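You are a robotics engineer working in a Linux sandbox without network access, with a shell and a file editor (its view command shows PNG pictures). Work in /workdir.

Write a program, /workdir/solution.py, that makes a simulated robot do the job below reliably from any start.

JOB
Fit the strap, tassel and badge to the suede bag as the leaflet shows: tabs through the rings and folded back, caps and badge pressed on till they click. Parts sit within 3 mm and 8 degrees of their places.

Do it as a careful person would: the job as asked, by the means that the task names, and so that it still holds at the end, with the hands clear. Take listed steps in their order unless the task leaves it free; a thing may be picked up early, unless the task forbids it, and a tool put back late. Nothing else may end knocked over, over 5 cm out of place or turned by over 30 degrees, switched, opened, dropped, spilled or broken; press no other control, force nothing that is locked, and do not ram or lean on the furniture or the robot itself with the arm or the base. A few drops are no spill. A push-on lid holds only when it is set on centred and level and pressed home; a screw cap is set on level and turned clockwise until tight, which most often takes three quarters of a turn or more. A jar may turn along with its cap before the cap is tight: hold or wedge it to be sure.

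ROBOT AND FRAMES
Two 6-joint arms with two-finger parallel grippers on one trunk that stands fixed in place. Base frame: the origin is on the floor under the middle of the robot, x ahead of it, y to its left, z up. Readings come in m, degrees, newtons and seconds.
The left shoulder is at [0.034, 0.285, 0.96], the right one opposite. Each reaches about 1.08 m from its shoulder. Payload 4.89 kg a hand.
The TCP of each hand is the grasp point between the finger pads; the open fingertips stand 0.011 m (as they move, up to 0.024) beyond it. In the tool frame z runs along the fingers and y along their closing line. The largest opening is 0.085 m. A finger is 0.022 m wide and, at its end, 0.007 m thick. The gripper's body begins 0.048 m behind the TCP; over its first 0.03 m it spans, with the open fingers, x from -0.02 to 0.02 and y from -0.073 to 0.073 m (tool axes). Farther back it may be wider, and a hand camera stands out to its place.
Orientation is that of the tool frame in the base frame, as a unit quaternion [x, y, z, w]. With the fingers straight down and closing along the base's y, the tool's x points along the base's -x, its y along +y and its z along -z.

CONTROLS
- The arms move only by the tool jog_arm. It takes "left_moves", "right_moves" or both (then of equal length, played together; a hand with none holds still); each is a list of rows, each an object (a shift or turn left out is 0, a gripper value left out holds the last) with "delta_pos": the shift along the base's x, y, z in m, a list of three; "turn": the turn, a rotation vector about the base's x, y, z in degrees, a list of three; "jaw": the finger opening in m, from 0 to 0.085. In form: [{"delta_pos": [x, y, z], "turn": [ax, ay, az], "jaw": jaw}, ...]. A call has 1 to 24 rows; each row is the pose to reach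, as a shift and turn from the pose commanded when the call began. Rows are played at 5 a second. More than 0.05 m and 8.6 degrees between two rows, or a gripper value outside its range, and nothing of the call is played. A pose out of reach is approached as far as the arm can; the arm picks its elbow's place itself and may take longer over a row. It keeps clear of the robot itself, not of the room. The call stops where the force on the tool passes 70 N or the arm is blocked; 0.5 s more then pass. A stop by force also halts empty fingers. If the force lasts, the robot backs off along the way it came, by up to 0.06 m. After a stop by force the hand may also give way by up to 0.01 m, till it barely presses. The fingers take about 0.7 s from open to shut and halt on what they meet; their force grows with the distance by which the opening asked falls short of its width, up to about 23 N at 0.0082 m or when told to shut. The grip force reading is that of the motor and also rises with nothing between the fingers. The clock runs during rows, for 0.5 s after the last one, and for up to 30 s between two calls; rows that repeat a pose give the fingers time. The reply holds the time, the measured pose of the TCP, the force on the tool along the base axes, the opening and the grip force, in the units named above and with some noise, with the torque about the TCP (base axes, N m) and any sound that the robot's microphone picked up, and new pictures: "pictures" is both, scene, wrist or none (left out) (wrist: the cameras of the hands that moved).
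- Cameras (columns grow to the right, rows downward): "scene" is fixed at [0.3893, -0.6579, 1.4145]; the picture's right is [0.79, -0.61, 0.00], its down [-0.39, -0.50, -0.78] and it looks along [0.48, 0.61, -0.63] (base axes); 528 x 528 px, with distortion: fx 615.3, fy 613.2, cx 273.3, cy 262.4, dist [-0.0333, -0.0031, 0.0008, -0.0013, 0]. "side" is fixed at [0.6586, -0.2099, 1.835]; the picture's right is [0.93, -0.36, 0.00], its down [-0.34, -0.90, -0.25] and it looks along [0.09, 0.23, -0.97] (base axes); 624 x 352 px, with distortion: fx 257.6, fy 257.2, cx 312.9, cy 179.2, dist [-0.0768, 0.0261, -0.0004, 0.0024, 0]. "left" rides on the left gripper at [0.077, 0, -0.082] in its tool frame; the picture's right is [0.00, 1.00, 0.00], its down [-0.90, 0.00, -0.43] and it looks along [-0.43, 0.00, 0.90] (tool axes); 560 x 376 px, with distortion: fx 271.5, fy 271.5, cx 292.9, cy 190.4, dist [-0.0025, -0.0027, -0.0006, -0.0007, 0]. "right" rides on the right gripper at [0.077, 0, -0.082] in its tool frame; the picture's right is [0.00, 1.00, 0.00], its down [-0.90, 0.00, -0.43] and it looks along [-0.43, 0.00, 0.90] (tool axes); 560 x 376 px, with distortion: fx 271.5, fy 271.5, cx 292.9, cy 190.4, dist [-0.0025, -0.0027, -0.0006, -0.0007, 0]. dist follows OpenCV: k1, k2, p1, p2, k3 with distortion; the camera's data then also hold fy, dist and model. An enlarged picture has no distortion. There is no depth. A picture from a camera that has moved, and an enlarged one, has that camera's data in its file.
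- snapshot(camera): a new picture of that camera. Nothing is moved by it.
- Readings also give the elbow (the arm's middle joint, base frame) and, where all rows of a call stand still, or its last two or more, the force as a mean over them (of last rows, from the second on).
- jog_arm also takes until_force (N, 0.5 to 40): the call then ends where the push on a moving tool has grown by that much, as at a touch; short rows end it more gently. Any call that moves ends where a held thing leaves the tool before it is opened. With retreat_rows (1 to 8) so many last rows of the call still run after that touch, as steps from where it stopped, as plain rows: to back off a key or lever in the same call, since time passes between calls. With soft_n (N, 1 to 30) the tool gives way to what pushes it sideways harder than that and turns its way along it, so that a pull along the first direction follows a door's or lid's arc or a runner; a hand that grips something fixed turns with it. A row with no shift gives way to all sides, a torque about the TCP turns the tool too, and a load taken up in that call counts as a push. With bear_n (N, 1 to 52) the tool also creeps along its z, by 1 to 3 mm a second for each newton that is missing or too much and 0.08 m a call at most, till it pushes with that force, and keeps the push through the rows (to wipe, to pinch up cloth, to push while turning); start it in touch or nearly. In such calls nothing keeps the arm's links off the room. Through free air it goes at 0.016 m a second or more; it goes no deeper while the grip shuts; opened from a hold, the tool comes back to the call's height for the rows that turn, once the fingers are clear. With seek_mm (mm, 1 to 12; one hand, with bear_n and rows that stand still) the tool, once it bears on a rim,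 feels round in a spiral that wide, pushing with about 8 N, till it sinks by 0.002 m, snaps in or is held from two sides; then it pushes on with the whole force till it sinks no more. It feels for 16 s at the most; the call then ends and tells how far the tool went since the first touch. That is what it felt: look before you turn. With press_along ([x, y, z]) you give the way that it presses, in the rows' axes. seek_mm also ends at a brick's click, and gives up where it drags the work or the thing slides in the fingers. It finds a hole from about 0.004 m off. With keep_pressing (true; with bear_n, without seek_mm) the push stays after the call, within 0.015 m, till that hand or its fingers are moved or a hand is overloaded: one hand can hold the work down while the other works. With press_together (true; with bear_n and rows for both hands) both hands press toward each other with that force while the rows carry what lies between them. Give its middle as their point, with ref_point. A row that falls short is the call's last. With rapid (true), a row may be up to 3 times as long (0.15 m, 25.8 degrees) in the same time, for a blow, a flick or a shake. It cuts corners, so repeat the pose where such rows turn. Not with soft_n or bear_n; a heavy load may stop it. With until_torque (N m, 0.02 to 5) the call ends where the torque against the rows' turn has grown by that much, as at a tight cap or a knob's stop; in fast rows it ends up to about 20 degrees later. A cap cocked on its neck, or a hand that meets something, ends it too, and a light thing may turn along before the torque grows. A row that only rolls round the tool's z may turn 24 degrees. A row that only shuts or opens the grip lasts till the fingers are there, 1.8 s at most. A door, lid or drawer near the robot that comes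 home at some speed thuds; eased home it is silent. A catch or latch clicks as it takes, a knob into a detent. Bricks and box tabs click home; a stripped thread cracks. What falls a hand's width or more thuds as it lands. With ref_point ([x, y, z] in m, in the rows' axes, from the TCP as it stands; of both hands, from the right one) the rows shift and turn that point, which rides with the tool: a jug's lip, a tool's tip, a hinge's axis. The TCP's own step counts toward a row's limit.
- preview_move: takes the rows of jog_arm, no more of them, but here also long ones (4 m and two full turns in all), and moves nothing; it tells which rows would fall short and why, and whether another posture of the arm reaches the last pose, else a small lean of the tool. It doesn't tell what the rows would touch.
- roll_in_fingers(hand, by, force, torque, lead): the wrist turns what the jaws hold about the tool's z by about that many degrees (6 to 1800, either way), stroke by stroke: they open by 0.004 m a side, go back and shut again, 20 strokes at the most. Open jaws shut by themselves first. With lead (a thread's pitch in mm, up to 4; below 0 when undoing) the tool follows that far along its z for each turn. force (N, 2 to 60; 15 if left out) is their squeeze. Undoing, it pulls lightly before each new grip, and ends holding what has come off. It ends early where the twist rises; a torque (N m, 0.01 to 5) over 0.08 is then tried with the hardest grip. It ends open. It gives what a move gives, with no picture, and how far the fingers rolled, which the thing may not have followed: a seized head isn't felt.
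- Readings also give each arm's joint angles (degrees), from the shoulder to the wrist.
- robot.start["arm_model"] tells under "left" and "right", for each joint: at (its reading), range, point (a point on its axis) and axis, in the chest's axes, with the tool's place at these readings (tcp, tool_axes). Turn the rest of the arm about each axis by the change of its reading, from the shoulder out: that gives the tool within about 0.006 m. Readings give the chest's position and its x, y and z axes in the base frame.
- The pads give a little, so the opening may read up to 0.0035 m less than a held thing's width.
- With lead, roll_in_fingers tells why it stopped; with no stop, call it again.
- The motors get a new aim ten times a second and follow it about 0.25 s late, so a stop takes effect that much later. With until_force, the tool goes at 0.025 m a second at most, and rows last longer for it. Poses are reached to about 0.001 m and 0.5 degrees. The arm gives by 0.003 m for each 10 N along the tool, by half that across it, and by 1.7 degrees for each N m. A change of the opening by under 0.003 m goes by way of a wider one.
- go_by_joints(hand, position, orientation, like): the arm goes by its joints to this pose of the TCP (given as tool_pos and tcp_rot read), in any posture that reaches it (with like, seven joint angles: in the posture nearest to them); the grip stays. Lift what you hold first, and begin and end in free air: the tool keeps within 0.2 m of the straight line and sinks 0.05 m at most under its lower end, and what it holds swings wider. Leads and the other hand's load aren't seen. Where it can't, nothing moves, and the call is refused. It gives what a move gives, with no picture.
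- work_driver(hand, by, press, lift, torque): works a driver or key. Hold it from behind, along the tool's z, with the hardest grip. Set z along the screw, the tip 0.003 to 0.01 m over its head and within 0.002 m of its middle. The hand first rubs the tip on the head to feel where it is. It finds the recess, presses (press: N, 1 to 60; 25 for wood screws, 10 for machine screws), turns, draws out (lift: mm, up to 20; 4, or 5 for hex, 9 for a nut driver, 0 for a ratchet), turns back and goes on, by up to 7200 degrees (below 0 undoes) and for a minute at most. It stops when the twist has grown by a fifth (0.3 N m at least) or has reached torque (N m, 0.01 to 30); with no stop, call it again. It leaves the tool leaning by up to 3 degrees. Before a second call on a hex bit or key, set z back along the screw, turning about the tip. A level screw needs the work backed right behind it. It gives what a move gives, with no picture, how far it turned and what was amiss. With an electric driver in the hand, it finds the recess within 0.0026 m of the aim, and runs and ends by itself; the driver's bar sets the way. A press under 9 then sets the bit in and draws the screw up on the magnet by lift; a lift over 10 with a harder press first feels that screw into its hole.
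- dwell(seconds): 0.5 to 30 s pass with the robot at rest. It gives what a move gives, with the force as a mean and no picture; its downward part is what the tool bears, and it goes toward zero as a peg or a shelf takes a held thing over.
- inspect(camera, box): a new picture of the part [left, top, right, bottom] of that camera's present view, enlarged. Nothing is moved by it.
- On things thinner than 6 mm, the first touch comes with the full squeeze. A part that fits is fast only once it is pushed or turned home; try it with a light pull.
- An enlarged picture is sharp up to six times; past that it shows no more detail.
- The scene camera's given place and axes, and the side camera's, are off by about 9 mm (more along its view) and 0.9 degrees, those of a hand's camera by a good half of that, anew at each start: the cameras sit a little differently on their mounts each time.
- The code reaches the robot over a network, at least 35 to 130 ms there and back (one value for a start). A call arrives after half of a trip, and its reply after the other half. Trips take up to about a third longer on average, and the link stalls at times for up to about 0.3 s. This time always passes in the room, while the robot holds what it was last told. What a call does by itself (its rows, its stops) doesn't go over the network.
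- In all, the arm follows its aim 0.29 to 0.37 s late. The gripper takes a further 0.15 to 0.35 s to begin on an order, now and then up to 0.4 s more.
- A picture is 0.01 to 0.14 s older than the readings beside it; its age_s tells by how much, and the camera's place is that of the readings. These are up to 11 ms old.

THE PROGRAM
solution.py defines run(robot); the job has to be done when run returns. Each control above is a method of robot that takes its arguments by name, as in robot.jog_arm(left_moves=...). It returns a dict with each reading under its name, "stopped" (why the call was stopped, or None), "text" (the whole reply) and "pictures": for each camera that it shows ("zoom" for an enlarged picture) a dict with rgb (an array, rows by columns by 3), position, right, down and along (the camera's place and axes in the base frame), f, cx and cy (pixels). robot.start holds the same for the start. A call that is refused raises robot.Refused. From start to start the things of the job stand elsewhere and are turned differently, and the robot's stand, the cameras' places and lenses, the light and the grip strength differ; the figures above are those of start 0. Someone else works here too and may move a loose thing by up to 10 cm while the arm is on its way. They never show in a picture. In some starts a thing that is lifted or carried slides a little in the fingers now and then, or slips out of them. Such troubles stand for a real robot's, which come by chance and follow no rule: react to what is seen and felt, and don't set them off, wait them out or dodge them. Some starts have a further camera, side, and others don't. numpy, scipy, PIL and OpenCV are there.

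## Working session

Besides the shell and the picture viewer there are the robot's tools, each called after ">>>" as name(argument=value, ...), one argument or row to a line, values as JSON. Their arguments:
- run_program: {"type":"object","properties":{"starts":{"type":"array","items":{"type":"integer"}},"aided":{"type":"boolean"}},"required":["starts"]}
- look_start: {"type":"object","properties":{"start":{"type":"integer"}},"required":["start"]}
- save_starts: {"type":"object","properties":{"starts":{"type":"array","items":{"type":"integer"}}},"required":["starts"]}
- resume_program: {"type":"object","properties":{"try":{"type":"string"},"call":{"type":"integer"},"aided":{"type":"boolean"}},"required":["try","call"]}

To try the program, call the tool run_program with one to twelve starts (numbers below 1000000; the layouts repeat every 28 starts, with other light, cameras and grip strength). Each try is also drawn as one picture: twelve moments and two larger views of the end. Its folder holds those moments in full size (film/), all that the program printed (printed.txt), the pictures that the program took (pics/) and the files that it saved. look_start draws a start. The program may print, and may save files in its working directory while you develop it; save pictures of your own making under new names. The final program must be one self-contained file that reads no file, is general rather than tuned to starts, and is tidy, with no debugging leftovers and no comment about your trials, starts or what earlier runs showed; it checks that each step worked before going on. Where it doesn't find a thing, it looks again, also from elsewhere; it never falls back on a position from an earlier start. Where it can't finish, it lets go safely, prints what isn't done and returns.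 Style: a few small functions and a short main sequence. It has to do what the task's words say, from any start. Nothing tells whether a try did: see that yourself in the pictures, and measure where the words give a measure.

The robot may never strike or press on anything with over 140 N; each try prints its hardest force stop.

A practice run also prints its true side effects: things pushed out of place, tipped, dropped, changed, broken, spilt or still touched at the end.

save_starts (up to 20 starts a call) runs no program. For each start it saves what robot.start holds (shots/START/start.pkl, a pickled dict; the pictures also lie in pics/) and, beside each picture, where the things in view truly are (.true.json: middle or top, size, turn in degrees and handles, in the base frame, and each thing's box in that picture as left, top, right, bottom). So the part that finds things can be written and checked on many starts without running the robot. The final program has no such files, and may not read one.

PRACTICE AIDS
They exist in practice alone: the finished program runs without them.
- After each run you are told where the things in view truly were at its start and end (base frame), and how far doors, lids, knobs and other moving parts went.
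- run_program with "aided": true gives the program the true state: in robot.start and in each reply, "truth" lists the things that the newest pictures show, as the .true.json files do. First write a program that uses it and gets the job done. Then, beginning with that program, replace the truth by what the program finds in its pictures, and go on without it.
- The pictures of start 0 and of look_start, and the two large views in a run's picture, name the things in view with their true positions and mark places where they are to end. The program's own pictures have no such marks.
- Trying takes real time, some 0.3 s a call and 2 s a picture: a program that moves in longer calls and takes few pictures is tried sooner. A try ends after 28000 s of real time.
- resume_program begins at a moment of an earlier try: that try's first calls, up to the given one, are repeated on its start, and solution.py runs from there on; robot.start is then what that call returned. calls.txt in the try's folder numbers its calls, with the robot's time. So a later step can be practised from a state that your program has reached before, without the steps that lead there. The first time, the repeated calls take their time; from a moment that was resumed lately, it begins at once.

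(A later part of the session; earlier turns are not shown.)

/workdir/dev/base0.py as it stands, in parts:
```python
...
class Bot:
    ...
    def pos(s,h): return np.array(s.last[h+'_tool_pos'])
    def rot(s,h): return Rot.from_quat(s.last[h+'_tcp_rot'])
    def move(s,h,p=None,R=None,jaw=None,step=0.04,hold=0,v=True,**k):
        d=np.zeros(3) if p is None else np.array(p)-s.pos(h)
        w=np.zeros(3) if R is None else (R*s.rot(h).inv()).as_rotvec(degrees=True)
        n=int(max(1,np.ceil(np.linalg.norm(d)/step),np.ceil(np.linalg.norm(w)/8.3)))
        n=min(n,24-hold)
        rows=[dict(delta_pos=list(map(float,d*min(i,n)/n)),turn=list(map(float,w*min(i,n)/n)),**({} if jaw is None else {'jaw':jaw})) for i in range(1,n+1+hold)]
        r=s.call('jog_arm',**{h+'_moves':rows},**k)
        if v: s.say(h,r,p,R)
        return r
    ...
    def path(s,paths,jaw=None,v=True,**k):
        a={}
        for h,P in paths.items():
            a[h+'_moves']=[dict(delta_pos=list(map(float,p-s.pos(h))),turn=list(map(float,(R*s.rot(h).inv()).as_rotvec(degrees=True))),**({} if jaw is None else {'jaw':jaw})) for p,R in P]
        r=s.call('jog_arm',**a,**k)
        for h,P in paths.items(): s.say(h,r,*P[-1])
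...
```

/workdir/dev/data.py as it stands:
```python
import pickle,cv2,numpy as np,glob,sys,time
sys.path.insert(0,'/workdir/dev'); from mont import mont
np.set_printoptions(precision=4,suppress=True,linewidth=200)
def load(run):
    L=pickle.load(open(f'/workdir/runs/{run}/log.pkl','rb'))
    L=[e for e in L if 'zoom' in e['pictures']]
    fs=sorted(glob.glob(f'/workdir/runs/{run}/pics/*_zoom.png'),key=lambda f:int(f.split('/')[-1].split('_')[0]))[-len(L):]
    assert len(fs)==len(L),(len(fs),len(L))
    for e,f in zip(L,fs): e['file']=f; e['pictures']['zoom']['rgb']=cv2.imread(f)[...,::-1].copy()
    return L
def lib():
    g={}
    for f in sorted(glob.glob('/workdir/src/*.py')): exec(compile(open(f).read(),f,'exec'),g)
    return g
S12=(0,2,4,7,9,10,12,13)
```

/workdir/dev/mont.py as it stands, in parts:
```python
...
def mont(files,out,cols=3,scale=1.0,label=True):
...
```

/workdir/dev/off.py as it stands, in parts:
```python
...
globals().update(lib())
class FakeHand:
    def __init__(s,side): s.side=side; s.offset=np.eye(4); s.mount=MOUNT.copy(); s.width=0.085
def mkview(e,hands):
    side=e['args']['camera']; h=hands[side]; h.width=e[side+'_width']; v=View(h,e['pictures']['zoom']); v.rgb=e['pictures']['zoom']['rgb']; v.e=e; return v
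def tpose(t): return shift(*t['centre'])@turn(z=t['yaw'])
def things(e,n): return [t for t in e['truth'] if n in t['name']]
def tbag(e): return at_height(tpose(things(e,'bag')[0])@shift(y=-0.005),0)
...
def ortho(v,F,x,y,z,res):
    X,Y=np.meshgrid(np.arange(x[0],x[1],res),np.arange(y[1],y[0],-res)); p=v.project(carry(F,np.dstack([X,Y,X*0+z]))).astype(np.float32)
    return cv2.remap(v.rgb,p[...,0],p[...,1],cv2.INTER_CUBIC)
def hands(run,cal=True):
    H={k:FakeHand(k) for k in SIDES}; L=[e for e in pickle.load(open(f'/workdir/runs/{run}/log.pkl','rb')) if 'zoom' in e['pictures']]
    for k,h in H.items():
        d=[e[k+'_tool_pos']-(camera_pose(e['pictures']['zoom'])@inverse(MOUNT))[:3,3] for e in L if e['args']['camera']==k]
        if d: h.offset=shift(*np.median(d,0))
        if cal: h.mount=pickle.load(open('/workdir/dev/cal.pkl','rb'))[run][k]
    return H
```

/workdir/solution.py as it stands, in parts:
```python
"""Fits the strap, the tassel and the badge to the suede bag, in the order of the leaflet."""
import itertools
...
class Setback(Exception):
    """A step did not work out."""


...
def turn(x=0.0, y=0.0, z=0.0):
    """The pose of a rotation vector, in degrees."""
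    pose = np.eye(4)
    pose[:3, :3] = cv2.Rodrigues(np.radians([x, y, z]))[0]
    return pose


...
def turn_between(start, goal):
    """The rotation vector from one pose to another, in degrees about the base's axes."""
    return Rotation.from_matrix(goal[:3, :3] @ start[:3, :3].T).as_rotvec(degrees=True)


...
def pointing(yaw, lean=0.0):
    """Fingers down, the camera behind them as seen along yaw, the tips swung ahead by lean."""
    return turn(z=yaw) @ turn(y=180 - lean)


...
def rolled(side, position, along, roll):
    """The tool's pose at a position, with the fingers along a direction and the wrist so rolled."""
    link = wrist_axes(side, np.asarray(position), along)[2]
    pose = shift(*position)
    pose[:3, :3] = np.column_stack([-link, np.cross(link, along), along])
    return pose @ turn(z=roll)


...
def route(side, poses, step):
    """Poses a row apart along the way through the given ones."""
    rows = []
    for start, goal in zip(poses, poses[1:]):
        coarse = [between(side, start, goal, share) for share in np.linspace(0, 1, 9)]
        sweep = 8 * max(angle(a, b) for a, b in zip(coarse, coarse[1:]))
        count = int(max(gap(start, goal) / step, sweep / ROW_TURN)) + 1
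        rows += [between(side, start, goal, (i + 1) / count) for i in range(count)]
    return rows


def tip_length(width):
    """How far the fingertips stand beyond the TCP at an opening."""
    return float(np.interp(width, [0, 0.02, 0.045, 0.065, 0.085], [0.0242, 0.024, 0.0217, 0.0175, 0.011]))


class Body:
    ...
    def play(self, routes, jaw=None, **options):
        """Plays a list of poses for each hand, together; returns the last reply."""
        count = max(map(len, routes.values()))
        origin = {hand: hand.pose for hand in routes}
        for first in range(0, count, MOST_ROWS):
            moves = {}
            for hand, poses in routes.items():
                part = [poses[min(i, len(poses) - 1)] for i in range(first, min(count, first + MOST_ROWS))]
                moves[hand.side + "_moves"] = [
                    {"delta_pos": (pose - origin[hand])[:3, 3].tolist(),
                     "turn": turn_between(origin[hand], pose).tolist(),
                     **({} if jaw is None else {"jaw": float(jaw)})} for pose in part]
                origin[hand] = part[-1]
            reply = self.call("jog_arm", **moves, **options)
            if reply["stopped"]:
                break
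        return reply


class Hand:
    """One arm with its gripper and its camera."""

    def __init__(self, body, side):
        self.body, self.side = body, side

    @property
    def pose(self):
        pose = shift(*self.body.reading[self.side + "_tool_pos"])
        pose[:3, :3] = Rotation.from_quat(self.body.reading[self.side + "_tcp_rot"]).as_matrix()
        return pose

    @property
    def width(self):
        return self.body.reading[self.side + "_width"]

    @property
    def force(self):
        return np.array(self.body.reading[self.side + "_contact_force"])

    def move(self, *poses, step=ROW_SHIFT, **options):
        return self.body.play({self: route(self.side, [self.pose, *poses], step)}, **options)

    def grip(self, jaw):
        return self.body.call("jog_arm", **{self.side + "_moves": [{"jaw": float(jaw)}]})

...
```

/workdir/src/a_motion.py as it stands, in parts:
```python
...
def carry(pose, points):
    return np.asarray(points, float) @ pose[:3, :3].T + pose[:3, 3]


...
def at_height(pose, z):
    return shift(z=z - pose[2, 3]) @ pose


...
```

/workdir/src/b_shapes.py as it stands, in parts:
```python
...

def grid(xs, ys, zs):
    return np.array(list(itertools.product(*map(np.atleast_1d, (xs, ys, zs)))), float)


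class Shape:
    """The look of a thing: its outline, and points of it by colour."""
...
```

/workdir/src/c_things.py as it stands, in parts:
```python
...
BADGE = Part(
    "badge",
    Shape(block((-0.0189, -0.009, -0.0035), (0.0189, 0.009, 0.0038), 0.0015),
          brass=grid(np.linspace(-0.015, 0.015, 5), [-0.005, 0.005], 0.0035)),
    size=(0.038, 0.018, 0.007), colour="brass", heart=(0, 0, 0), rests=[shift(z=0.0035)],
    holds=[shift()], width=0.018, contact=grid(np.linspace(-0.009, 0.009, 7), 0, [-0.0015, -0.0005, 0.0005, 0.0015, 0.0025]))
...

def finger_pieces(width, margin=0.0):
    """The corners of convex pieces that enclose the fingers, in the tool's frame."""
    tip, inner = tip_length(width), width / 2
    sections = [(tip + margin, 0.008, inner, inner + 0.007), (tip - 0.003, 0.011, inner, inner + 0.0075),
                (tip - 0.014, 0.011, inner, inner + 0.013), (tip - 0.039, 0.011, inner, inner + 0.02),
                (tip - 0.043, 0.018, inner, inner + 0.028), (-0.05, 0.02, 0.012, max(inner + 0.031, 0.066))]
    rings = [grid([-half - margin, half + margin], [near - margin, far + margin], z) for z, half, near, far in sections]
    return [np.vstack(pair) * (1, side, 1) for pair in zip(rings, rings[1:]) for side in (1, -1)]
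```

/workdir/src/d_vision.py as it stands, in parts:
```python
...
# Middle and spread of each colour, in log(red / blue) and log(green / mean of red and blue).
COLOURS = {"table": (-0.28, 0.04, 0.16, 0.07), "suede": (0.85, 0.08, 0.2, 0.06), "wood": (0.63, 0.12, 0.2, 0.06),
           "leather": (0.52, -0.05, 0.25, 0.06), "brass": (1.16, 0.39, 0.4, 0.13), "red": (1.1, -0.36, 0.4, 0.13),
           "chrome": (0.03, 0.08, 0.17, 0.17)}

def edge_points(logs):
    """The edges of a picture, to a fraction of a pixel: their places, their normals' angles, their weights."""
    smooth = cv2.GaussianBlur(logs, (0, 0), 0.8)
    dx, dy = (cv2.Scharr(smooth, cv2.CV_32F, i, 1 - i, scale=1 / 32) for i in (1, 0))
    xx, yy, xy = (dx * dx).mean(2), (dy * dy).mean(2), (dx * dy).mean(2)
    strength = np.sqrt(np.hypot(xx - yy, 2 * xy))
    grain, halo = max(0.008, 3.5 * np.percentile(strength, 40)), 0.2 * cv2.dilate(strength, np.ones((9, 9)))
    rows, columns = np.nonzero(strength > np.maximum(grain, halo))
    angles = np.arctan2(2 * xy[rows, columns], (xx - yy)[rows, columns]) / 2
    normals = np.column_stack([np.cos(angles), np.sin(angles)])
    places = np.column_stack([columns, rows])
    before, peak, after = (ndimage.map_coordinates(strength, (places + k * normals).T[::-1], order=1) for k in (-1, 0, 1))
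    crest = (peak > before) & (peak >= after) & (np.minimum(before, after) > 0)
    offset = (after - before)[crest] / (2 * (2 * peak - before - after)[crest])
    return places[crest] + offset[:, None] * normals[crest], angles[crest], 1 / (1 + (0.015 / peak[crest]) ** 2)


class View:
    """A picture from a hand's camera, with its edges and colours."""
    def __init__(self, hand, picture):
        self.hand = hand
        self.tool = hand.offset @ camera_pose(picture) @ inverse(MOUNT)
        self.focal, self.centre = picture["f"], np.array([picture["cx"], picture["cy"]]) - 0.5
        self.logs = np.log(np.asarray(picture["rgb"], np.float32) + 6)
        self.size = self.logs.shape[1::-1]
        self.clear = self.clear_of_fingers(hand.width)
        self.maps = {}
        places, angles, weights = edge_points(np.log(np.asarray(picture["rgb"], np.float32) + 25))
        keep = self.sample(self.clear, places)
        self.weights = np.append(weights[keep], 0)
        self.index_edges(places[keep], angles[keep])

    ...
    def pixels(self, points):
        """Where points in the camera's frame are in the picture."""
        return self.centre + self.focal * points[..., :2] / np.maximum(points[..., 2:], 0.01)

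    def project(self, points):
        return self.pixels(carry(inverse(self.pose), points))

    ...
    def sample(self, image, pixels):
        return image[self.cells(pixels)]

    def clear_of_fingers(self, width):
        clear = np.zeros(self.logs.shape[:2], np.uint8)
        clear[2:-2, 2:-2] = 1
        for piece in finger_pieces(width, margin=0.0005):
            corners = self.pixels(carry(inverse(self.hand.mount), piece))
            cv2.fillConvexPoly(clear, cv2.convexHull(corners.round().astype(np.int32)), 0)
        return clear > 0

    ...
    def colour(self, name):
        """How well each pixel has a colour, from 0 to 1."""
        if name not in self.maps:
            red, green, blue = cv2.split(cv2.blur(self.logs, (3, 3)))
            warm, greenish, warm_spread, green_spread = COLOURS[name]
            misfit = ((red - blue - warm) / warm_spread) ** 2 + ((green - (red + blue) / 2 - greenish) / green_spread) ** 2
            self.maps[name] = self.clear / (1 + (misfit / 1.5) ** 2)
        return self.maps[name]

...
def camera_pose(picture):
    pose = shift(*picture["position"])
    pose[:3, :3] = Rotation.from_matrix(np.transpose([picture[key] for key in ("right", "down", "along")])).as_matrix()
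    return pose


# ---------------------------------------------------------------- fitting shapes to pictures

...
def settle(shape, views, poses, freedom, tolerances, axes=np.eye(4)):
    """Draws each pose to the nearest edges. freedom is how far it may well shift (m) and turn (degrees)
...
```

View /workdir/v/a.png

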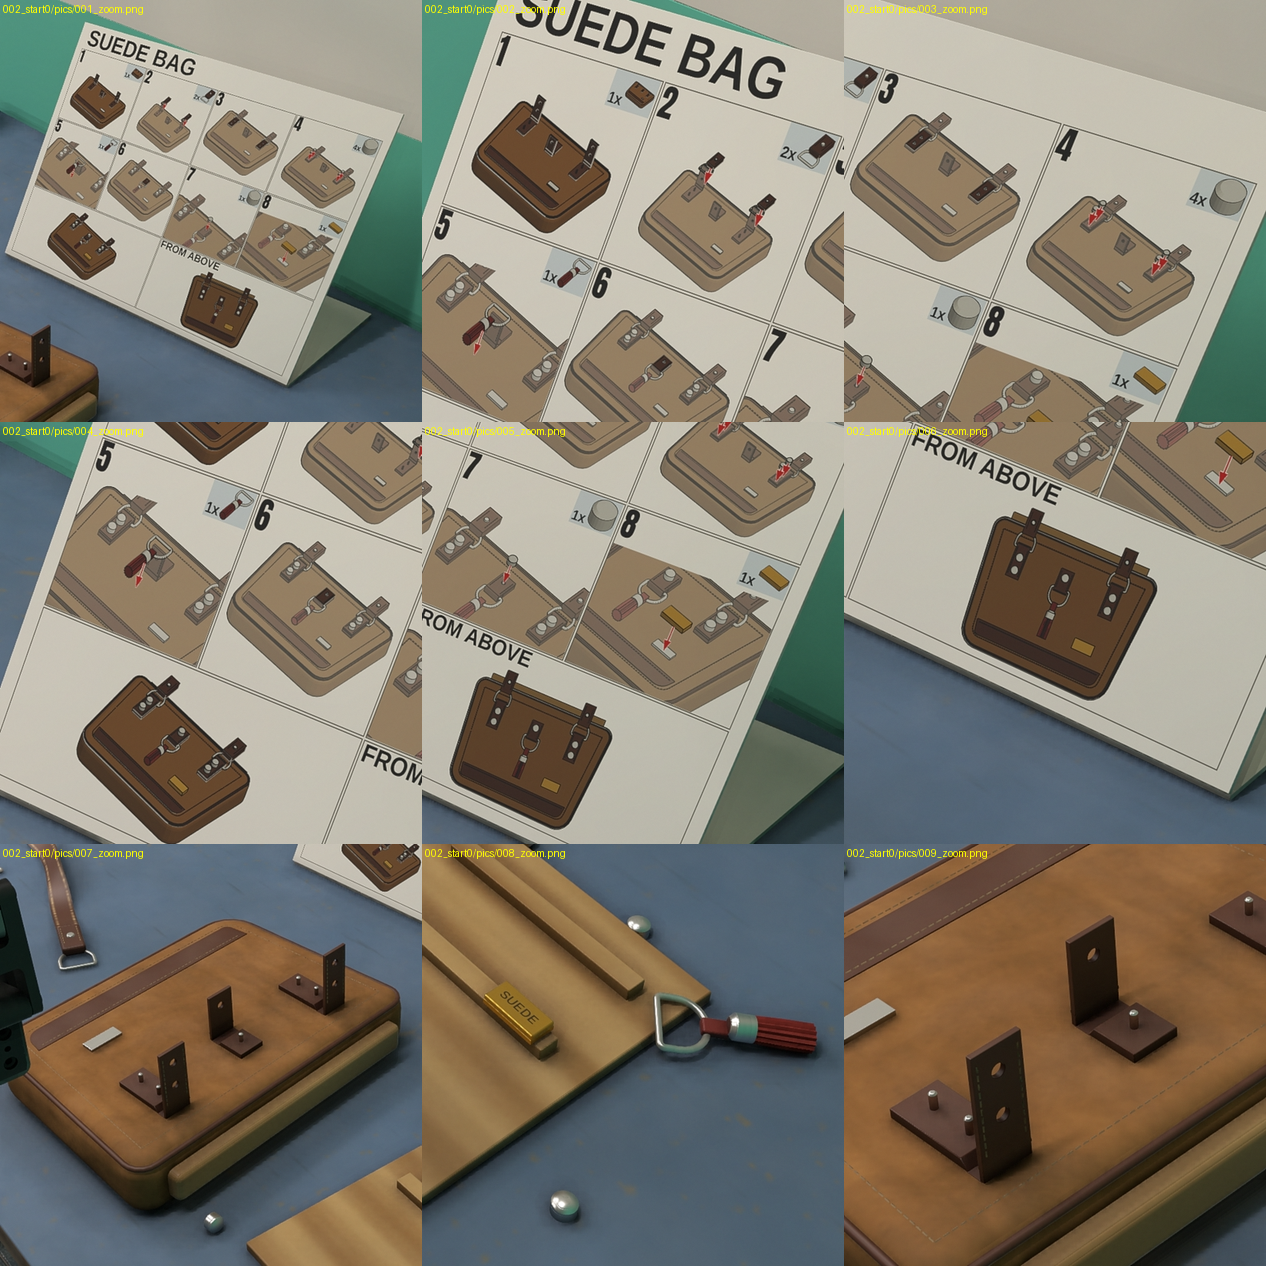

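```bash
cd /workdir && cat > /tmp/t2.py <<'E'
import sys; sys.path.insert(0,'dev')
from off import *
ims=[]
def chroma(v,p):
    r,g,b=np.median(v.sample(cv2.blur(v.logs,(3,3)),v.project(p)).reshape(-1,3),0); return np.array([r-b,g-(r+b)/2,(r+g+b)/3]).round(2)
for s in S12:
    r=f'012_start{s}'; L=load(r); H=hands(r,s not in (10,13))
    V=[mkview(e,H) for e in L if e['tag'] in('tile','survey1') and e['args']['camera']=='left']
    if s in (12,7,4,9): ims+=[v.rgb for v in V]
    for v in V[:2]:
        B=at_height(tbag(V[0].e),BAG_TOP); t=v.colour('table')>.6; r_,g,b=np.median(v.logs[t],0)
        print(s,'table',np.array([r_-b,g-(r_+b)/2,(r_+g+b)/3]).round(2),'suede',chroma(v,carry(B,BAG.colours['suede'][:,:3])) if v is V[0] else '','ring',*[chroma(v,carry(tpose(t),grid([-.006,.006],[-.003,.003,.022,.028],0.004))) for t in things(v.e,'ring')])
mont(ims,'v/a.png',3,1)
E
python /tmp/t2.py
```

```text
0 table [-0.18  0.    4.92] suede [0.92 0.06 4.79] ring [ 0.57 -0.08  4.6 ] [ 0.62 -0.08  4.55]
0 table [-0.18  0.    4.87] suede  ring [-0.19 -0.    4.89] [ 0.64 -0.08  4.51]
2 table [-0.25  0.04  4.87] suede [0.87 0.09 4.73] ring [ 0.49 -0.05  4.6 ] [ 0.52 -0.05  4.54]
2 table [-0.25  0.03  4.87] suede  ring [ 0.51 -0.04  4.6 ] [ 0.56 -0.05  4.54]
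4 table [-0.28  0.05  4.88] suede [0.82 0.1  4.77] ring [ 0.47 -0.04  4.54] [-0.08  0.04  4.67]
4 table [-0.28  0.04  4.82] suede  ring [0.26 0.02 4.23] [-0.07  0.04  4.65]
7 table [-0.29  0.05  4.83] suede [0.83 0.1  4.73] ring [ 0.44 -0.01  4.31] [ 0.48 -0.03  4.53]
7 table [-0.28  0.05  4.85] suede  ring [ 0.46 -0.01  4.29] [ 0.5  -0.02  4.52]
9 table [-0.26  0.03  4.94] suede [0.82 0.08 4.76] ring [ 0.17 -0.06  4.77] [ 0.42 -0.05  4.76]
9 table [-0.26  0.02  4.92] suede  ring [ 0.19 -0.05  4.7 ] [ 0.43 -0.06  4.71]
10 table [-0.24  0.03  4.72] suede [0.88 0.09 4.57] ring [-0.02 -0.05  4.58] [ 0.49 -0.02  4.36]
10 table [-0.23  0.03  4.83] suede  ring [-0.05 -0.04  4.68] [ 0.5  -0.02  4.49]
12 table [-0.38  0.01  4.86] suede [0.71 0.05 4.74] ring [ 0.38 -0.08  4.44] [ 0.32 -0.07  4.68]
12 table [-0.38 -0.    4.85] suede  ring [ 0.17 -0.09  4.37] [ 0.31 -0.08  4.67]
13 table [-0.31  0.03  4.87] suede [0.78 0.1  4.74] ring [ 0.41 -0.04  4.59] [ 0.29 -0.04  4.82]
13 table [-0.31  0.03  4.92] suede  ring [ 0.45 -0.05  4.6 ] [ 0.29 -0.04  4.85]
```

View /workdir/v/a.png

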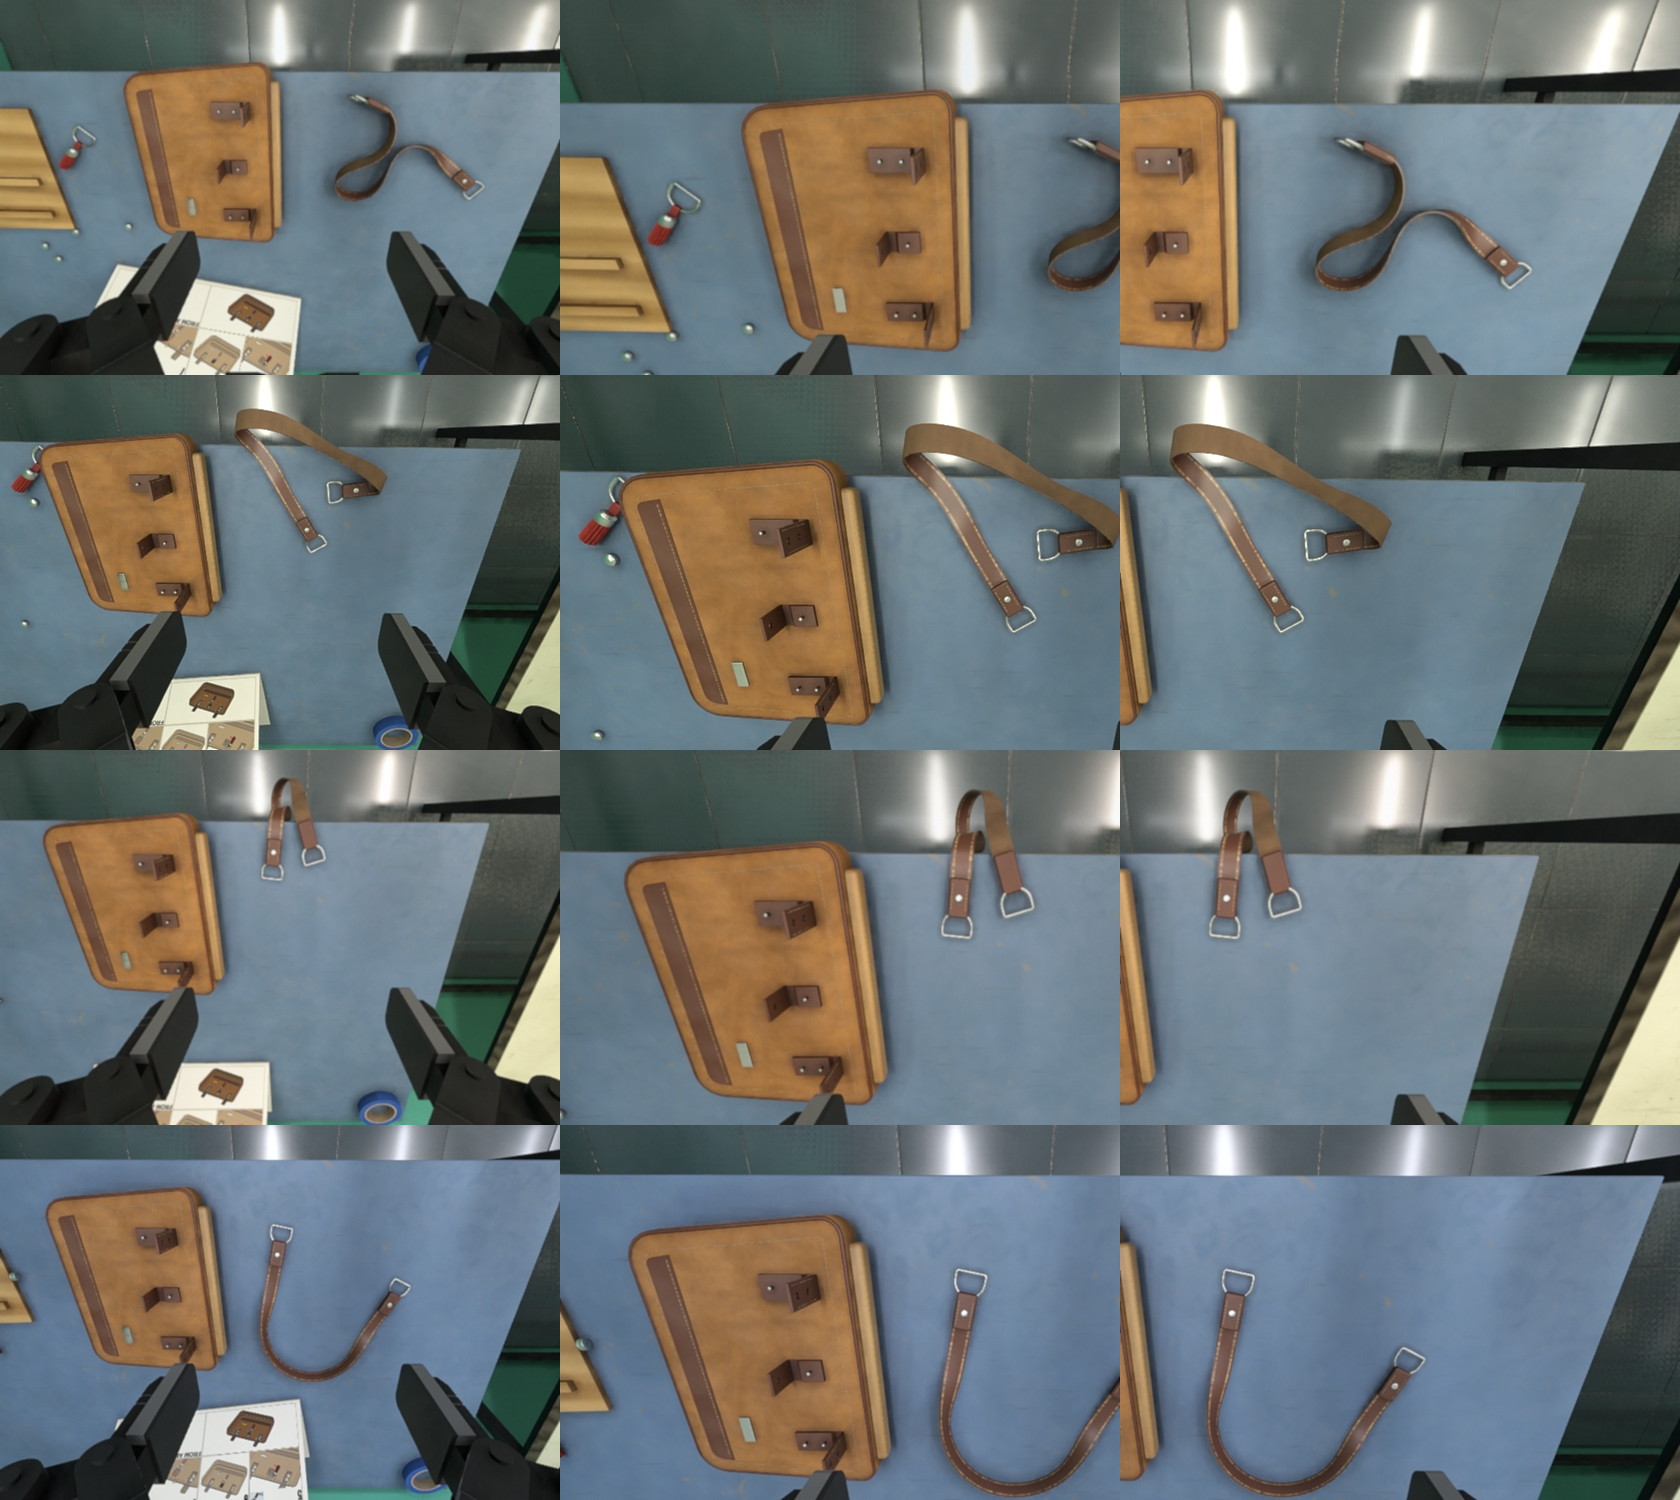

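```bash
cd /workdir && cp -r src src_old && cat > src/a_motion.py <<'E'
"""Fits the strap, the tassel and the badge to the suede bag, in the order of the leaflet."""
import itertools
from collections import namedtuple

import cv2
import numpy as np
from scipy import ndimage
from scipy.optimize import least_squares
from scipy.spatial.transform import Rotation


class Setback(Exception):
    """A step did not work out."""


# ---------------------------------------------------------------- frames

UP = np.array([0.0, 0.0, 1.0])


def shift(x=0.0, y=0.0, z=0.0):
    offset = np.stack(np.broadcast_arrays(x, y, z), -1)
    pose = np.tile(np.eye(4), (*offset.shape[:-1], 1, 1))
    pose[..., :3, 3] = offset
    return pose


def turn(x=0.0, y=0.0, z=0.0):
    """The pose of a rotation vector, in degrees."""
    vector = np.radians(np.stack(np.broadcast_arrays(x, y, z), -1))
    pose = np.tile(np.eye(4), (vector.size // 3, 1, 1))
    pose[:, :3, :3] = Rotation.from_rotvec(vector.reshape(-1, 3)).as_matrix()
    return pose.reshape(*vector.shape[:-1], 4, 4)


def inverse(pose):
    return np.linalg.inv(pose)


def every(*choices):
    """All products of one pose out of each choice."""
    poses = np.eye(4)[None]
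    for choice in choices:
        poses = (poses[:, None] @ np.reshape(choice, (-1, 4, 4))).reshape(-1, 4, 4)
    return poses


def carry(pose, points):
    """Points given in the frame of a pose, or of each of many poses."""
    origin = pose[:3, 3] if pose.ndim == 2 else pose[:, None, :3, 3]
    return np.asarray(points, float) @ np.swapaxes(pose[..., :3, :3], -1, -2) + origin


def turn_between(start, goal):
    """The rotation vector from one pose to another, in degrees about the base's axes."""
    return Rotation.from_matrix(goal[..., :3, :3] @ start[:3, :3].T).as_rotvec(degrees=True)


def gap(one, other):
    return np.linalg.norm((one - other)[..., :3, 3], axis=-1)


def angle(one, other):
    return np.linalg.norm(turn_between(one, other), axis=-1)


def bearing(vector):
    return np.degrees(np.arctan2(vector[..., 1], vector[..., 0]))


def heading(pose):
    return bearing(pose[..., 1]) - 90


def tilt(pose):
    return np.degrees(np.arccos(np.clip(pose[..., 2, 2], -1, 1)))


def wrapped(degrees):
    return (degrees + 180) % 360 - 180


def unit(vector):
    return vector / (np.linalg.norm(vector, axis=-1, keepdims=True) + 1e-12)


def raised(pose, by):
    return shift(z=by) @ pose


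def at_height(pose, z):
    return raised(pose, z - pose[..., 2, 3])


def pointing(yaw, lean=0.0):
    """Fingers down, the camera behind them as seen along yaw, the tips swung ahead by lean."""
    return turn(z=yaw) @ turn(y=180 - np.asarray(lean))


def grid(xs, ys, zs):
    return np.array(list(itertools.product(*map(np.atleast_1d, (xs, ys, zs)))), float)


# ---------------------------------------------------------------- the robot

ARM_BASE = np.array([0.06, 0.42, 0.96])
ARM_SPAN, WRIST_OFFSET, WRIST_LINK, HAND_LENGTH = 0.811, 0.134, 0.1, 0.242
ROLL_LIMIT, WIDEST = 172, 0.085
ROW_SHIFT, ROW_TURN, MOST_ROWS = 0.046, 8.2, 24
MOUNT = shift(0.077, 0, -0.082) @ turn(y=-25.47) @ turn(z=90)


def tip_length(width):
    """How far the fingertips stand beyond the TCP at an opening."""
    return np.interp(width, [0, 0.02, 0.045, 0.065, WIDEST], [0.0242, 0.024, 0.0217, 0.0175, 0.011])


def finger_sections(width, margin=0.0):
    """Rings of points round each finger, from its tip to the palm, in the tool's frame."""
    tip, inner = tip_length(width), width / 2
    sections = [(tip + margin, 0.008, inner, inner + 0.007), (tip - 0.003, 0.011, inner, inner + 0.0075),
                (tip - 0.014, 0.011, inner, inner + 0.013), (tip - 0.039, 0.011, inner, inner + 0.02),
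                (tip - 0.043, 0.018, inner, inner + 0.028), (-0.05, 0.02, 0.012, max(inner + 0.031, 0.066))]
    finger = np.array([grid(np.linspace(-1, 1, 4) * (half + margin), [near - margin, far + margin], z)
                       for z, half, near, far in sections])
    return finger, finger * (1, -1, 1)


def hand_hull(*widths):
    """Points on the outside of a hand and its camera, with the fingers at each of the openings."""
    fingers = [finger for width in widths for finger in finger_sections(width)]
    halfway = [(finger[1:-1] + finger[2:]) / 2 for finger in fingers]
    body = carry(turn(z=np.arange(0, 360, 30)), [(0.045, 0, -0.08), (0.07, 0, -0.13), (0.07, 0, -0.25)])
    camera = carry(MOUNT, grid([-0.023, 0, 0.023], [-0.023, 0, 0.023], [0.003, -0.023]))
    return np.vstack([points.reshape(-1, 3) for points in (*fingers, *halfway, body, camera)])


def camera_pose(picture):
    pose = shift(*picture["position"])
    pose[:3, :3] = Rotation.from_matrix(np.transpose([picture[key] for key in ("right", "down", "along")])).as_matrix()
    return pose


class Body:
    """The robot's controls and its two hands."""

    def __init__(self, robot):
        self.robot = robot
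        self.left, self.right = Hand(self, "left", 1), Hand(self, "right", -1)
        self.hands = (self.left, self.right)

    def call(self, name, **arguments):
        try:
            reply = getattr(self.robot, name)(**arguments)
        except self.robot.Refused as refusal:
            raise Setback(f"{name} was refused: {refusal}") from refusal
        for hand in self.hands:
            if hand.side + "_tool_pos" in reply:
                hand.read(reply)
        return reply

    def play(self, routes, jaw=None, **options):
        """Plays a list of poses for each hand, together; returns the last reply."""
        count = max(map(len, routes.values()))
        origin = {hand: hand.pose for hand in routes}
        for first in range(0, count, MOST_ROWS):
            moves = {}
            for hand, poses in routes.items():
                part = [poses[min(i, len(poses) - 1)] for i in range(first, min(count, first + MOST_ROWS))]
                moves[hand.side + "_moves"] = [
                    {"delta_pos": (pose - origin[hand])[:3, 3].tolist(),
                     "turn": turn_between(origin[hand], pose).tolist(),
                     **({} if jaw is None else {"jaw": float(jaw)})} for pose in part]
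                origin[hand] = part[-1]
            reply = self.call("jog_arm", **moves, **options)
            if reply["stopped"]:
                break
        return reply


class Hand:
    """One arm with its gripper and its camera."""

    def __init__(self, body, side, sign):
        self.body, self.side, self.sign = body, side, sign
        self.base = ARM_BASE * (1, sign, 1)
        self.rest = shift(0.6, 0.36 * sign, 1.17) @ pointing(0, 10)
        self.read(body.robot.start)
        self.lens = body.robot.start["pictures"][side]
        self.offset = shift(*(self.pose - camera_pose(self.lens) @ inverse(MOUNT))[:3, 3])
        self.mount, self.cast = MOUNT, np.zeros(2)
        self.load = None

    def read(self, reply):
        self.pose = shift(*reply[self.side + "_tool_pos"])
        self.pose[:3, :3] = Rotation.from_quat(reply[self.side + "_tcp_rot"]).as_matrix()
        self.width = reply[self.side + "_width"]

    def wrist(self, position, along):
        """The forearm's end as seen from the arm's base, the elbow's axis and the way of the wrist's link."""
        middle = position - HAND_LENGTH * along - self.base
        x, y = middle[..., 0], middle[..., 1]
        swing = np.arctan2(y, x) + self.sign * np.arcsin(np.minimum(1.0, WRIST_OFFSET / np.hypot(x, y)))
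        across = np.stack([-np.sin(swing), np.cos(swing), 0 * swing], -1)
        link = unit(np.cross(along, across))
        return middle - WRIST_LINK * link + self.sign * WRIST_OFFSET * across, across, link

    def roll(self, pose):
        link = self.wrist(pose[..., :3, 3], pose[..., :3, 2])[2]
        return np.degrees(np.arctan2(np.sum(link * pose[..., :3, 1], -1), -np.sum(link * pose[..., :3, 0], -1)))

    def rolled(self, position, along, roll):
        """The tool's pose at a position, with the fingers along a direction and the wrist so rolled."""
        link = self.wrist(position, along)[2]
        pose = shift(*position.T)
        pose[..., :3, :3] = np.stack([-link, np.cross(link, along), along], -1)
        return pose @ turn(z=roll)

    def spare_reach(self, pose):
        return ARM_SPAN - np.linalg.norm(self.wrist(pose[..., :3, 3], pose[..., :3, 2])[0], axis=-1)

    def reaches(self, pose, spare=0.006):
        """Whether the arm can take a pose with its forearm well above the table."""
        forearm_end, across, _ = self.wrist(pose[..., :3, 3], pose[..., :3, 2])
        return ((self.spare_reach(pose) > spare) & (np.abs(self.roll(pose)) < ROLL_LIMIT)
                & (np.abs(np.sum(across * pose[..., :3, 2], -1)) < 0.85) & (forearm_end[..., 2] > -0.13))

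    def between(self, start, goal, count):
        """Poses on the straight way, with the wrist rolling the way round that its joint allows."""
        position, along = (np.linspace(start[:3, i], goal[:3, i], count + 1) for i in (3, 2))
        return self.rolled(position, unit(along), np.linspace(self.roll(start), self.roll(goal), count + 1))

    def route(self, *poses, step=ROW_SHIFT):
        """Poses a row apart along the way through the given ones."""
        rows = []
        for start, goal in zip([self.pose, *poses], poses):
            coarse = self.between(start, goal, 5)
            sweep = 5 * max(angle(*pair) for pair in zip(coarse, coarse[1:]))
            rows.extend(self.between(start, goal, int(max(gap(start, goal) / step, sweep / ROW_TURN)) + 1)[1:])
        return rows

    def move(self, *poses, step=ROW_SHIFT, **options):
        return self.body.play({self: self.route(*poses, step=step)}, **options)

    def set_jaw(self, jaw):
        return self.body.call("jog_arm", **{self.side + "_moves": [{"jaw": float(jaw)}]})

    def look(self, point=None, span=0.0):
        """The camera's whole view, or an enlarged one that spans a length round a point."""
        size = np.array(self.lens["rgb"].shape[1::-1])
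        middle = half = size / 2
        if point is not None:
            local = carry(inverse(self.pose @ self.mount), point)
            scale = self.lens["f"] / max(local[2], 0.01)
            half = half * np.clip(scale * span / size[1], 1 / 6, 1)
            middle = np.clip(scale * local[:2] + (self.lens["cx"], self.lens["cy"]), half, size - half)
        box = [round(value) for value in (*(middle - half), *(middle + half))]
        view = View(self, self.body.call("inspect", camera=self.side, box=box)["pictures"]["zoom"])
        self.pose = view.tool
        return view
E
python - <<'E'
import re
p='/workdir/src/b_shapes.py'; s=open(p).read()
s=s.replace('''def grid(xs, ys, zs):
    return np.array(list(itertools.product(*map(np.atleast_1d, (xs, ys, zs)))), float)


''','')
open(p,'w').write(s)
E
cat > /tmp/t3.py <<'E'
import sys; sys.path.insert(0,'dev')
from data import *
ims=[]
for s in (0,2,4):
    L=load(f'012_start{s}')
    ims+=[e['pictures']['zoom']['rgb'] for e in L if 'badge' in str(e['tag'])]
mont(ims,'v/a.png',3,1)
E
python /tmp/t3.py; python -V; python -c "import numpy,scipy,cv2; print(numpy.__version__,scipy.__version__,cv2.__version__)"
```

```text
Python 3.13.15
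2.3.5 1.16.1 4.12.0
```

View /workdir/v/a.png

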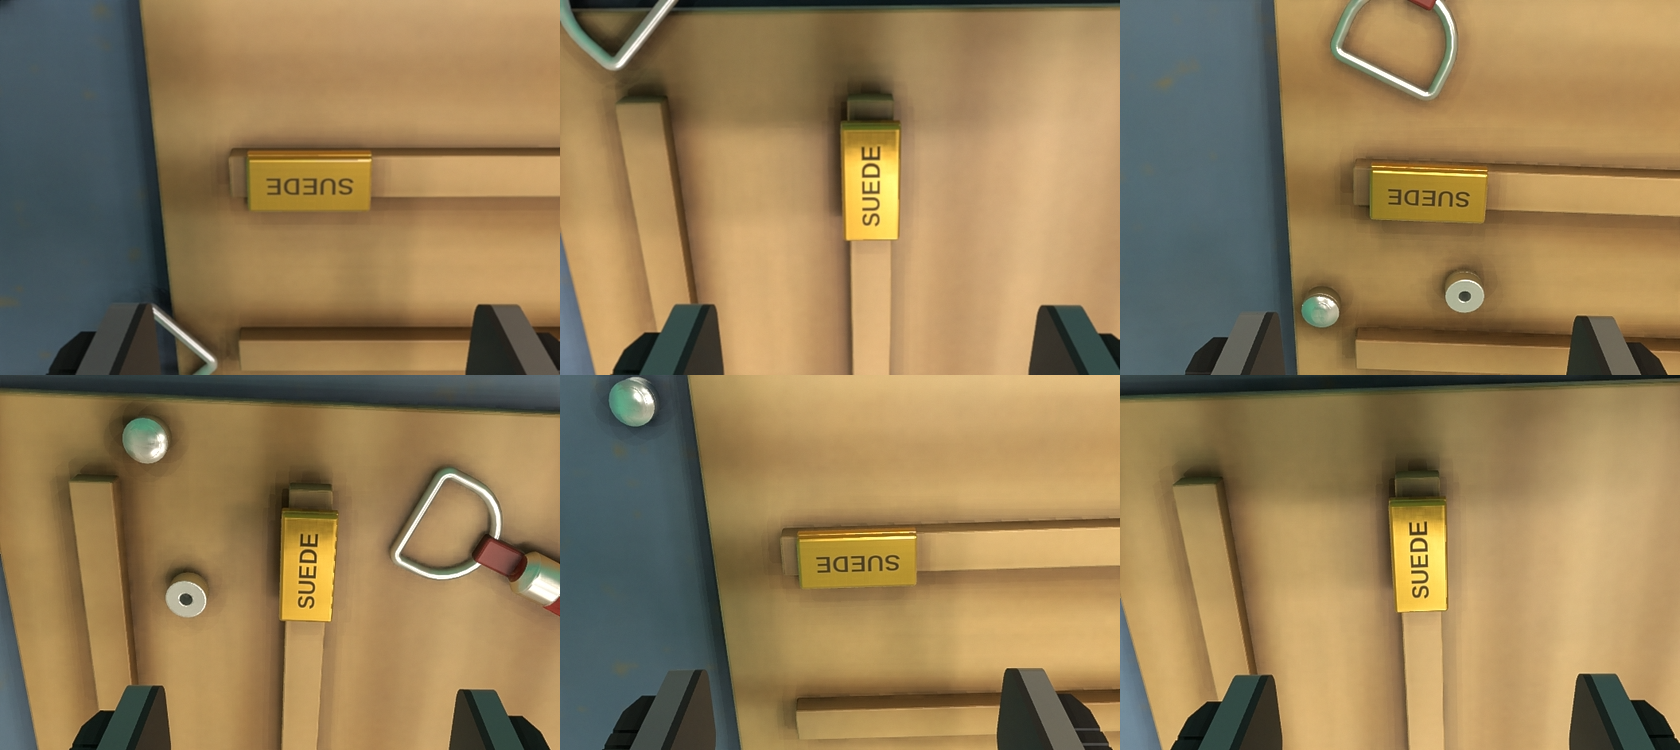

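```bash
cd /workdir && python - <<'E'
p='src/d_vision.py'; s=open(p).read()
s=s.replace('''MOUNT = shift(0.077, 0, -0.082) @ turn(y=-25.47) @ turn(z=90)
''','')
s=s[:s.index('def camera_pose')]+s[s.index('# ---------------------------------------------------------------- fitting shapes'):]
s=s.replace('''        for piece in finger_pieces(width, margin=0.0005):
            corners = self.pixels(carry(inverse(self.hand.mount), piece))
            cv2.fillConvexPoly(clear, cv2.convexHull(corners.round().astype(np.int32)), 0)
''','''        for finger in finger_sections(width, margin=0.0005):
            sections = self.pixels(carry(inverse(self.hand.mount), finger))
            for pair in zip(sections, sections[1:]):
                fill_hull(clear, np.vstack(pair), 0)
''')
s=s.replace('''def edge_points(logs):''','''def fill_hull(image, pixels, value):
    cv2.fillConvexPoly(image, cv2.convexHull(pixels.clip(-2e4, 2e4).round().astype(np.int32)), value)
    return image


def edge_points(logs):''')
s=s.replace('''        self.logs = np.log(np.asarray(picture["rgb"], np.float32) + 6)
        self.size = self.logs.shape[1::-1]
''','''        red, green, blue = cv2.split(cv2.blur(np.log(np.asarray(picture["rgb"], np.float32) + 6), (3, 3)))
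        self.tints = np.dstack([red - blue, green - (red + blue) / 2])
        self.size = red.shape[::-1]
''')
s=s.replace("clear = np.zeros(self.logs.shape[:2], np.uint8)","clear = np.zeros(self.size[::-1], np.uint8)")
s=s.replace('''            red, green, blue = cv2.split(cv2.blur(self.logs, (3, 3)))
            warm, greenish, warm_spread, green_spread = COLOURS[name]
            misfit = ((red - blue - warm) / warm_spread) ** 2 + ((green - (red + blue) / 2 - greenish) / green_spread) ** 2
''','''            misfit = np.sum(((self.tints - self.hand.cast - COLOURS[name][:2]) / COLOURS[name][2:]) ** 2, -1)
''')
s=s.replace('"table": (-0.28, 0.04, 0.16, 0.07)','"table": (-0.27, 0.03, 0.11, 0.06)').replace('"leather": (0.52, -0.05, 0.25, 0.06)','"leather": (0.44, -0.05, 0.3, 0.06)')
s=s.replace('''        self.tool = hand.offset''','''        self.tool = hand.offset''')
open(p,'w').write(s)
p='src/c_things.py'; s=open(p).read()
s=s[:s.index('\n\ndef finger_pieces')]
open(p,'w').write(s)
p='dev/off.py'; s=open(p).read()
s=s.replace("s.width=0.085","s.width=0.085; s.cast=np.zeros(2)")
open(p,'w').write(s)
E
cat > /tmp/t3.py <<'E'
import sys; sys.path.insert(0,'dev')
from off import *
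ims=[]
for s in (0,2):
    r=f'012_start{s}'; L=load(r); H=hands(r)
    V=[mkview(e,H) for e in L if 'badge' in str(e['tag'])]
    P=settle(BADGE.shape,V,tpose(things(V[0].e,'badge')[0]),FLAT,np.geomspace(.002,.0002,10))[0]
    for v in V:
        im=ortho(v,P,(-.02,.02),(-.01,.01),.0038,.00005)
        for x in range(0,800,40): im[:12,x]=(255,0,0)
        for y in range(0,400,40): im[y,:12]=(255,0,0)
        ims.append(im)
mont(ims,'v/a.png',2,1)
E
python /tmp/t3.py
```

```text
Traceback (most recent call last):
  File "/tmp/t3.py", line 5, in <module>
    r=f'012_start{s}'; L=load(r); H=hands(r)
                                    ~~~~~^^^
  File "/workdir/dev/off.py", line 26, in hands
    H={k:FakeHand(k) for k in SIDES}; L=[e for e in pickle.load(open(f'/workdir/runs/{run}/log.pkl','rb')) if 'zoom' in e['pictures']]
                              ^^^^^
NameError: name 'SIDES' is not defined. Did you mean: 'WIDEST'?
```

```bash
cd /workdir && sed -i "s/^class FakeHand:/SIDES={'left':1,'right':-1}\nclass FakeHand:/" dev/off.py && python /tmp/t3.py
```

```text
(no output)
```

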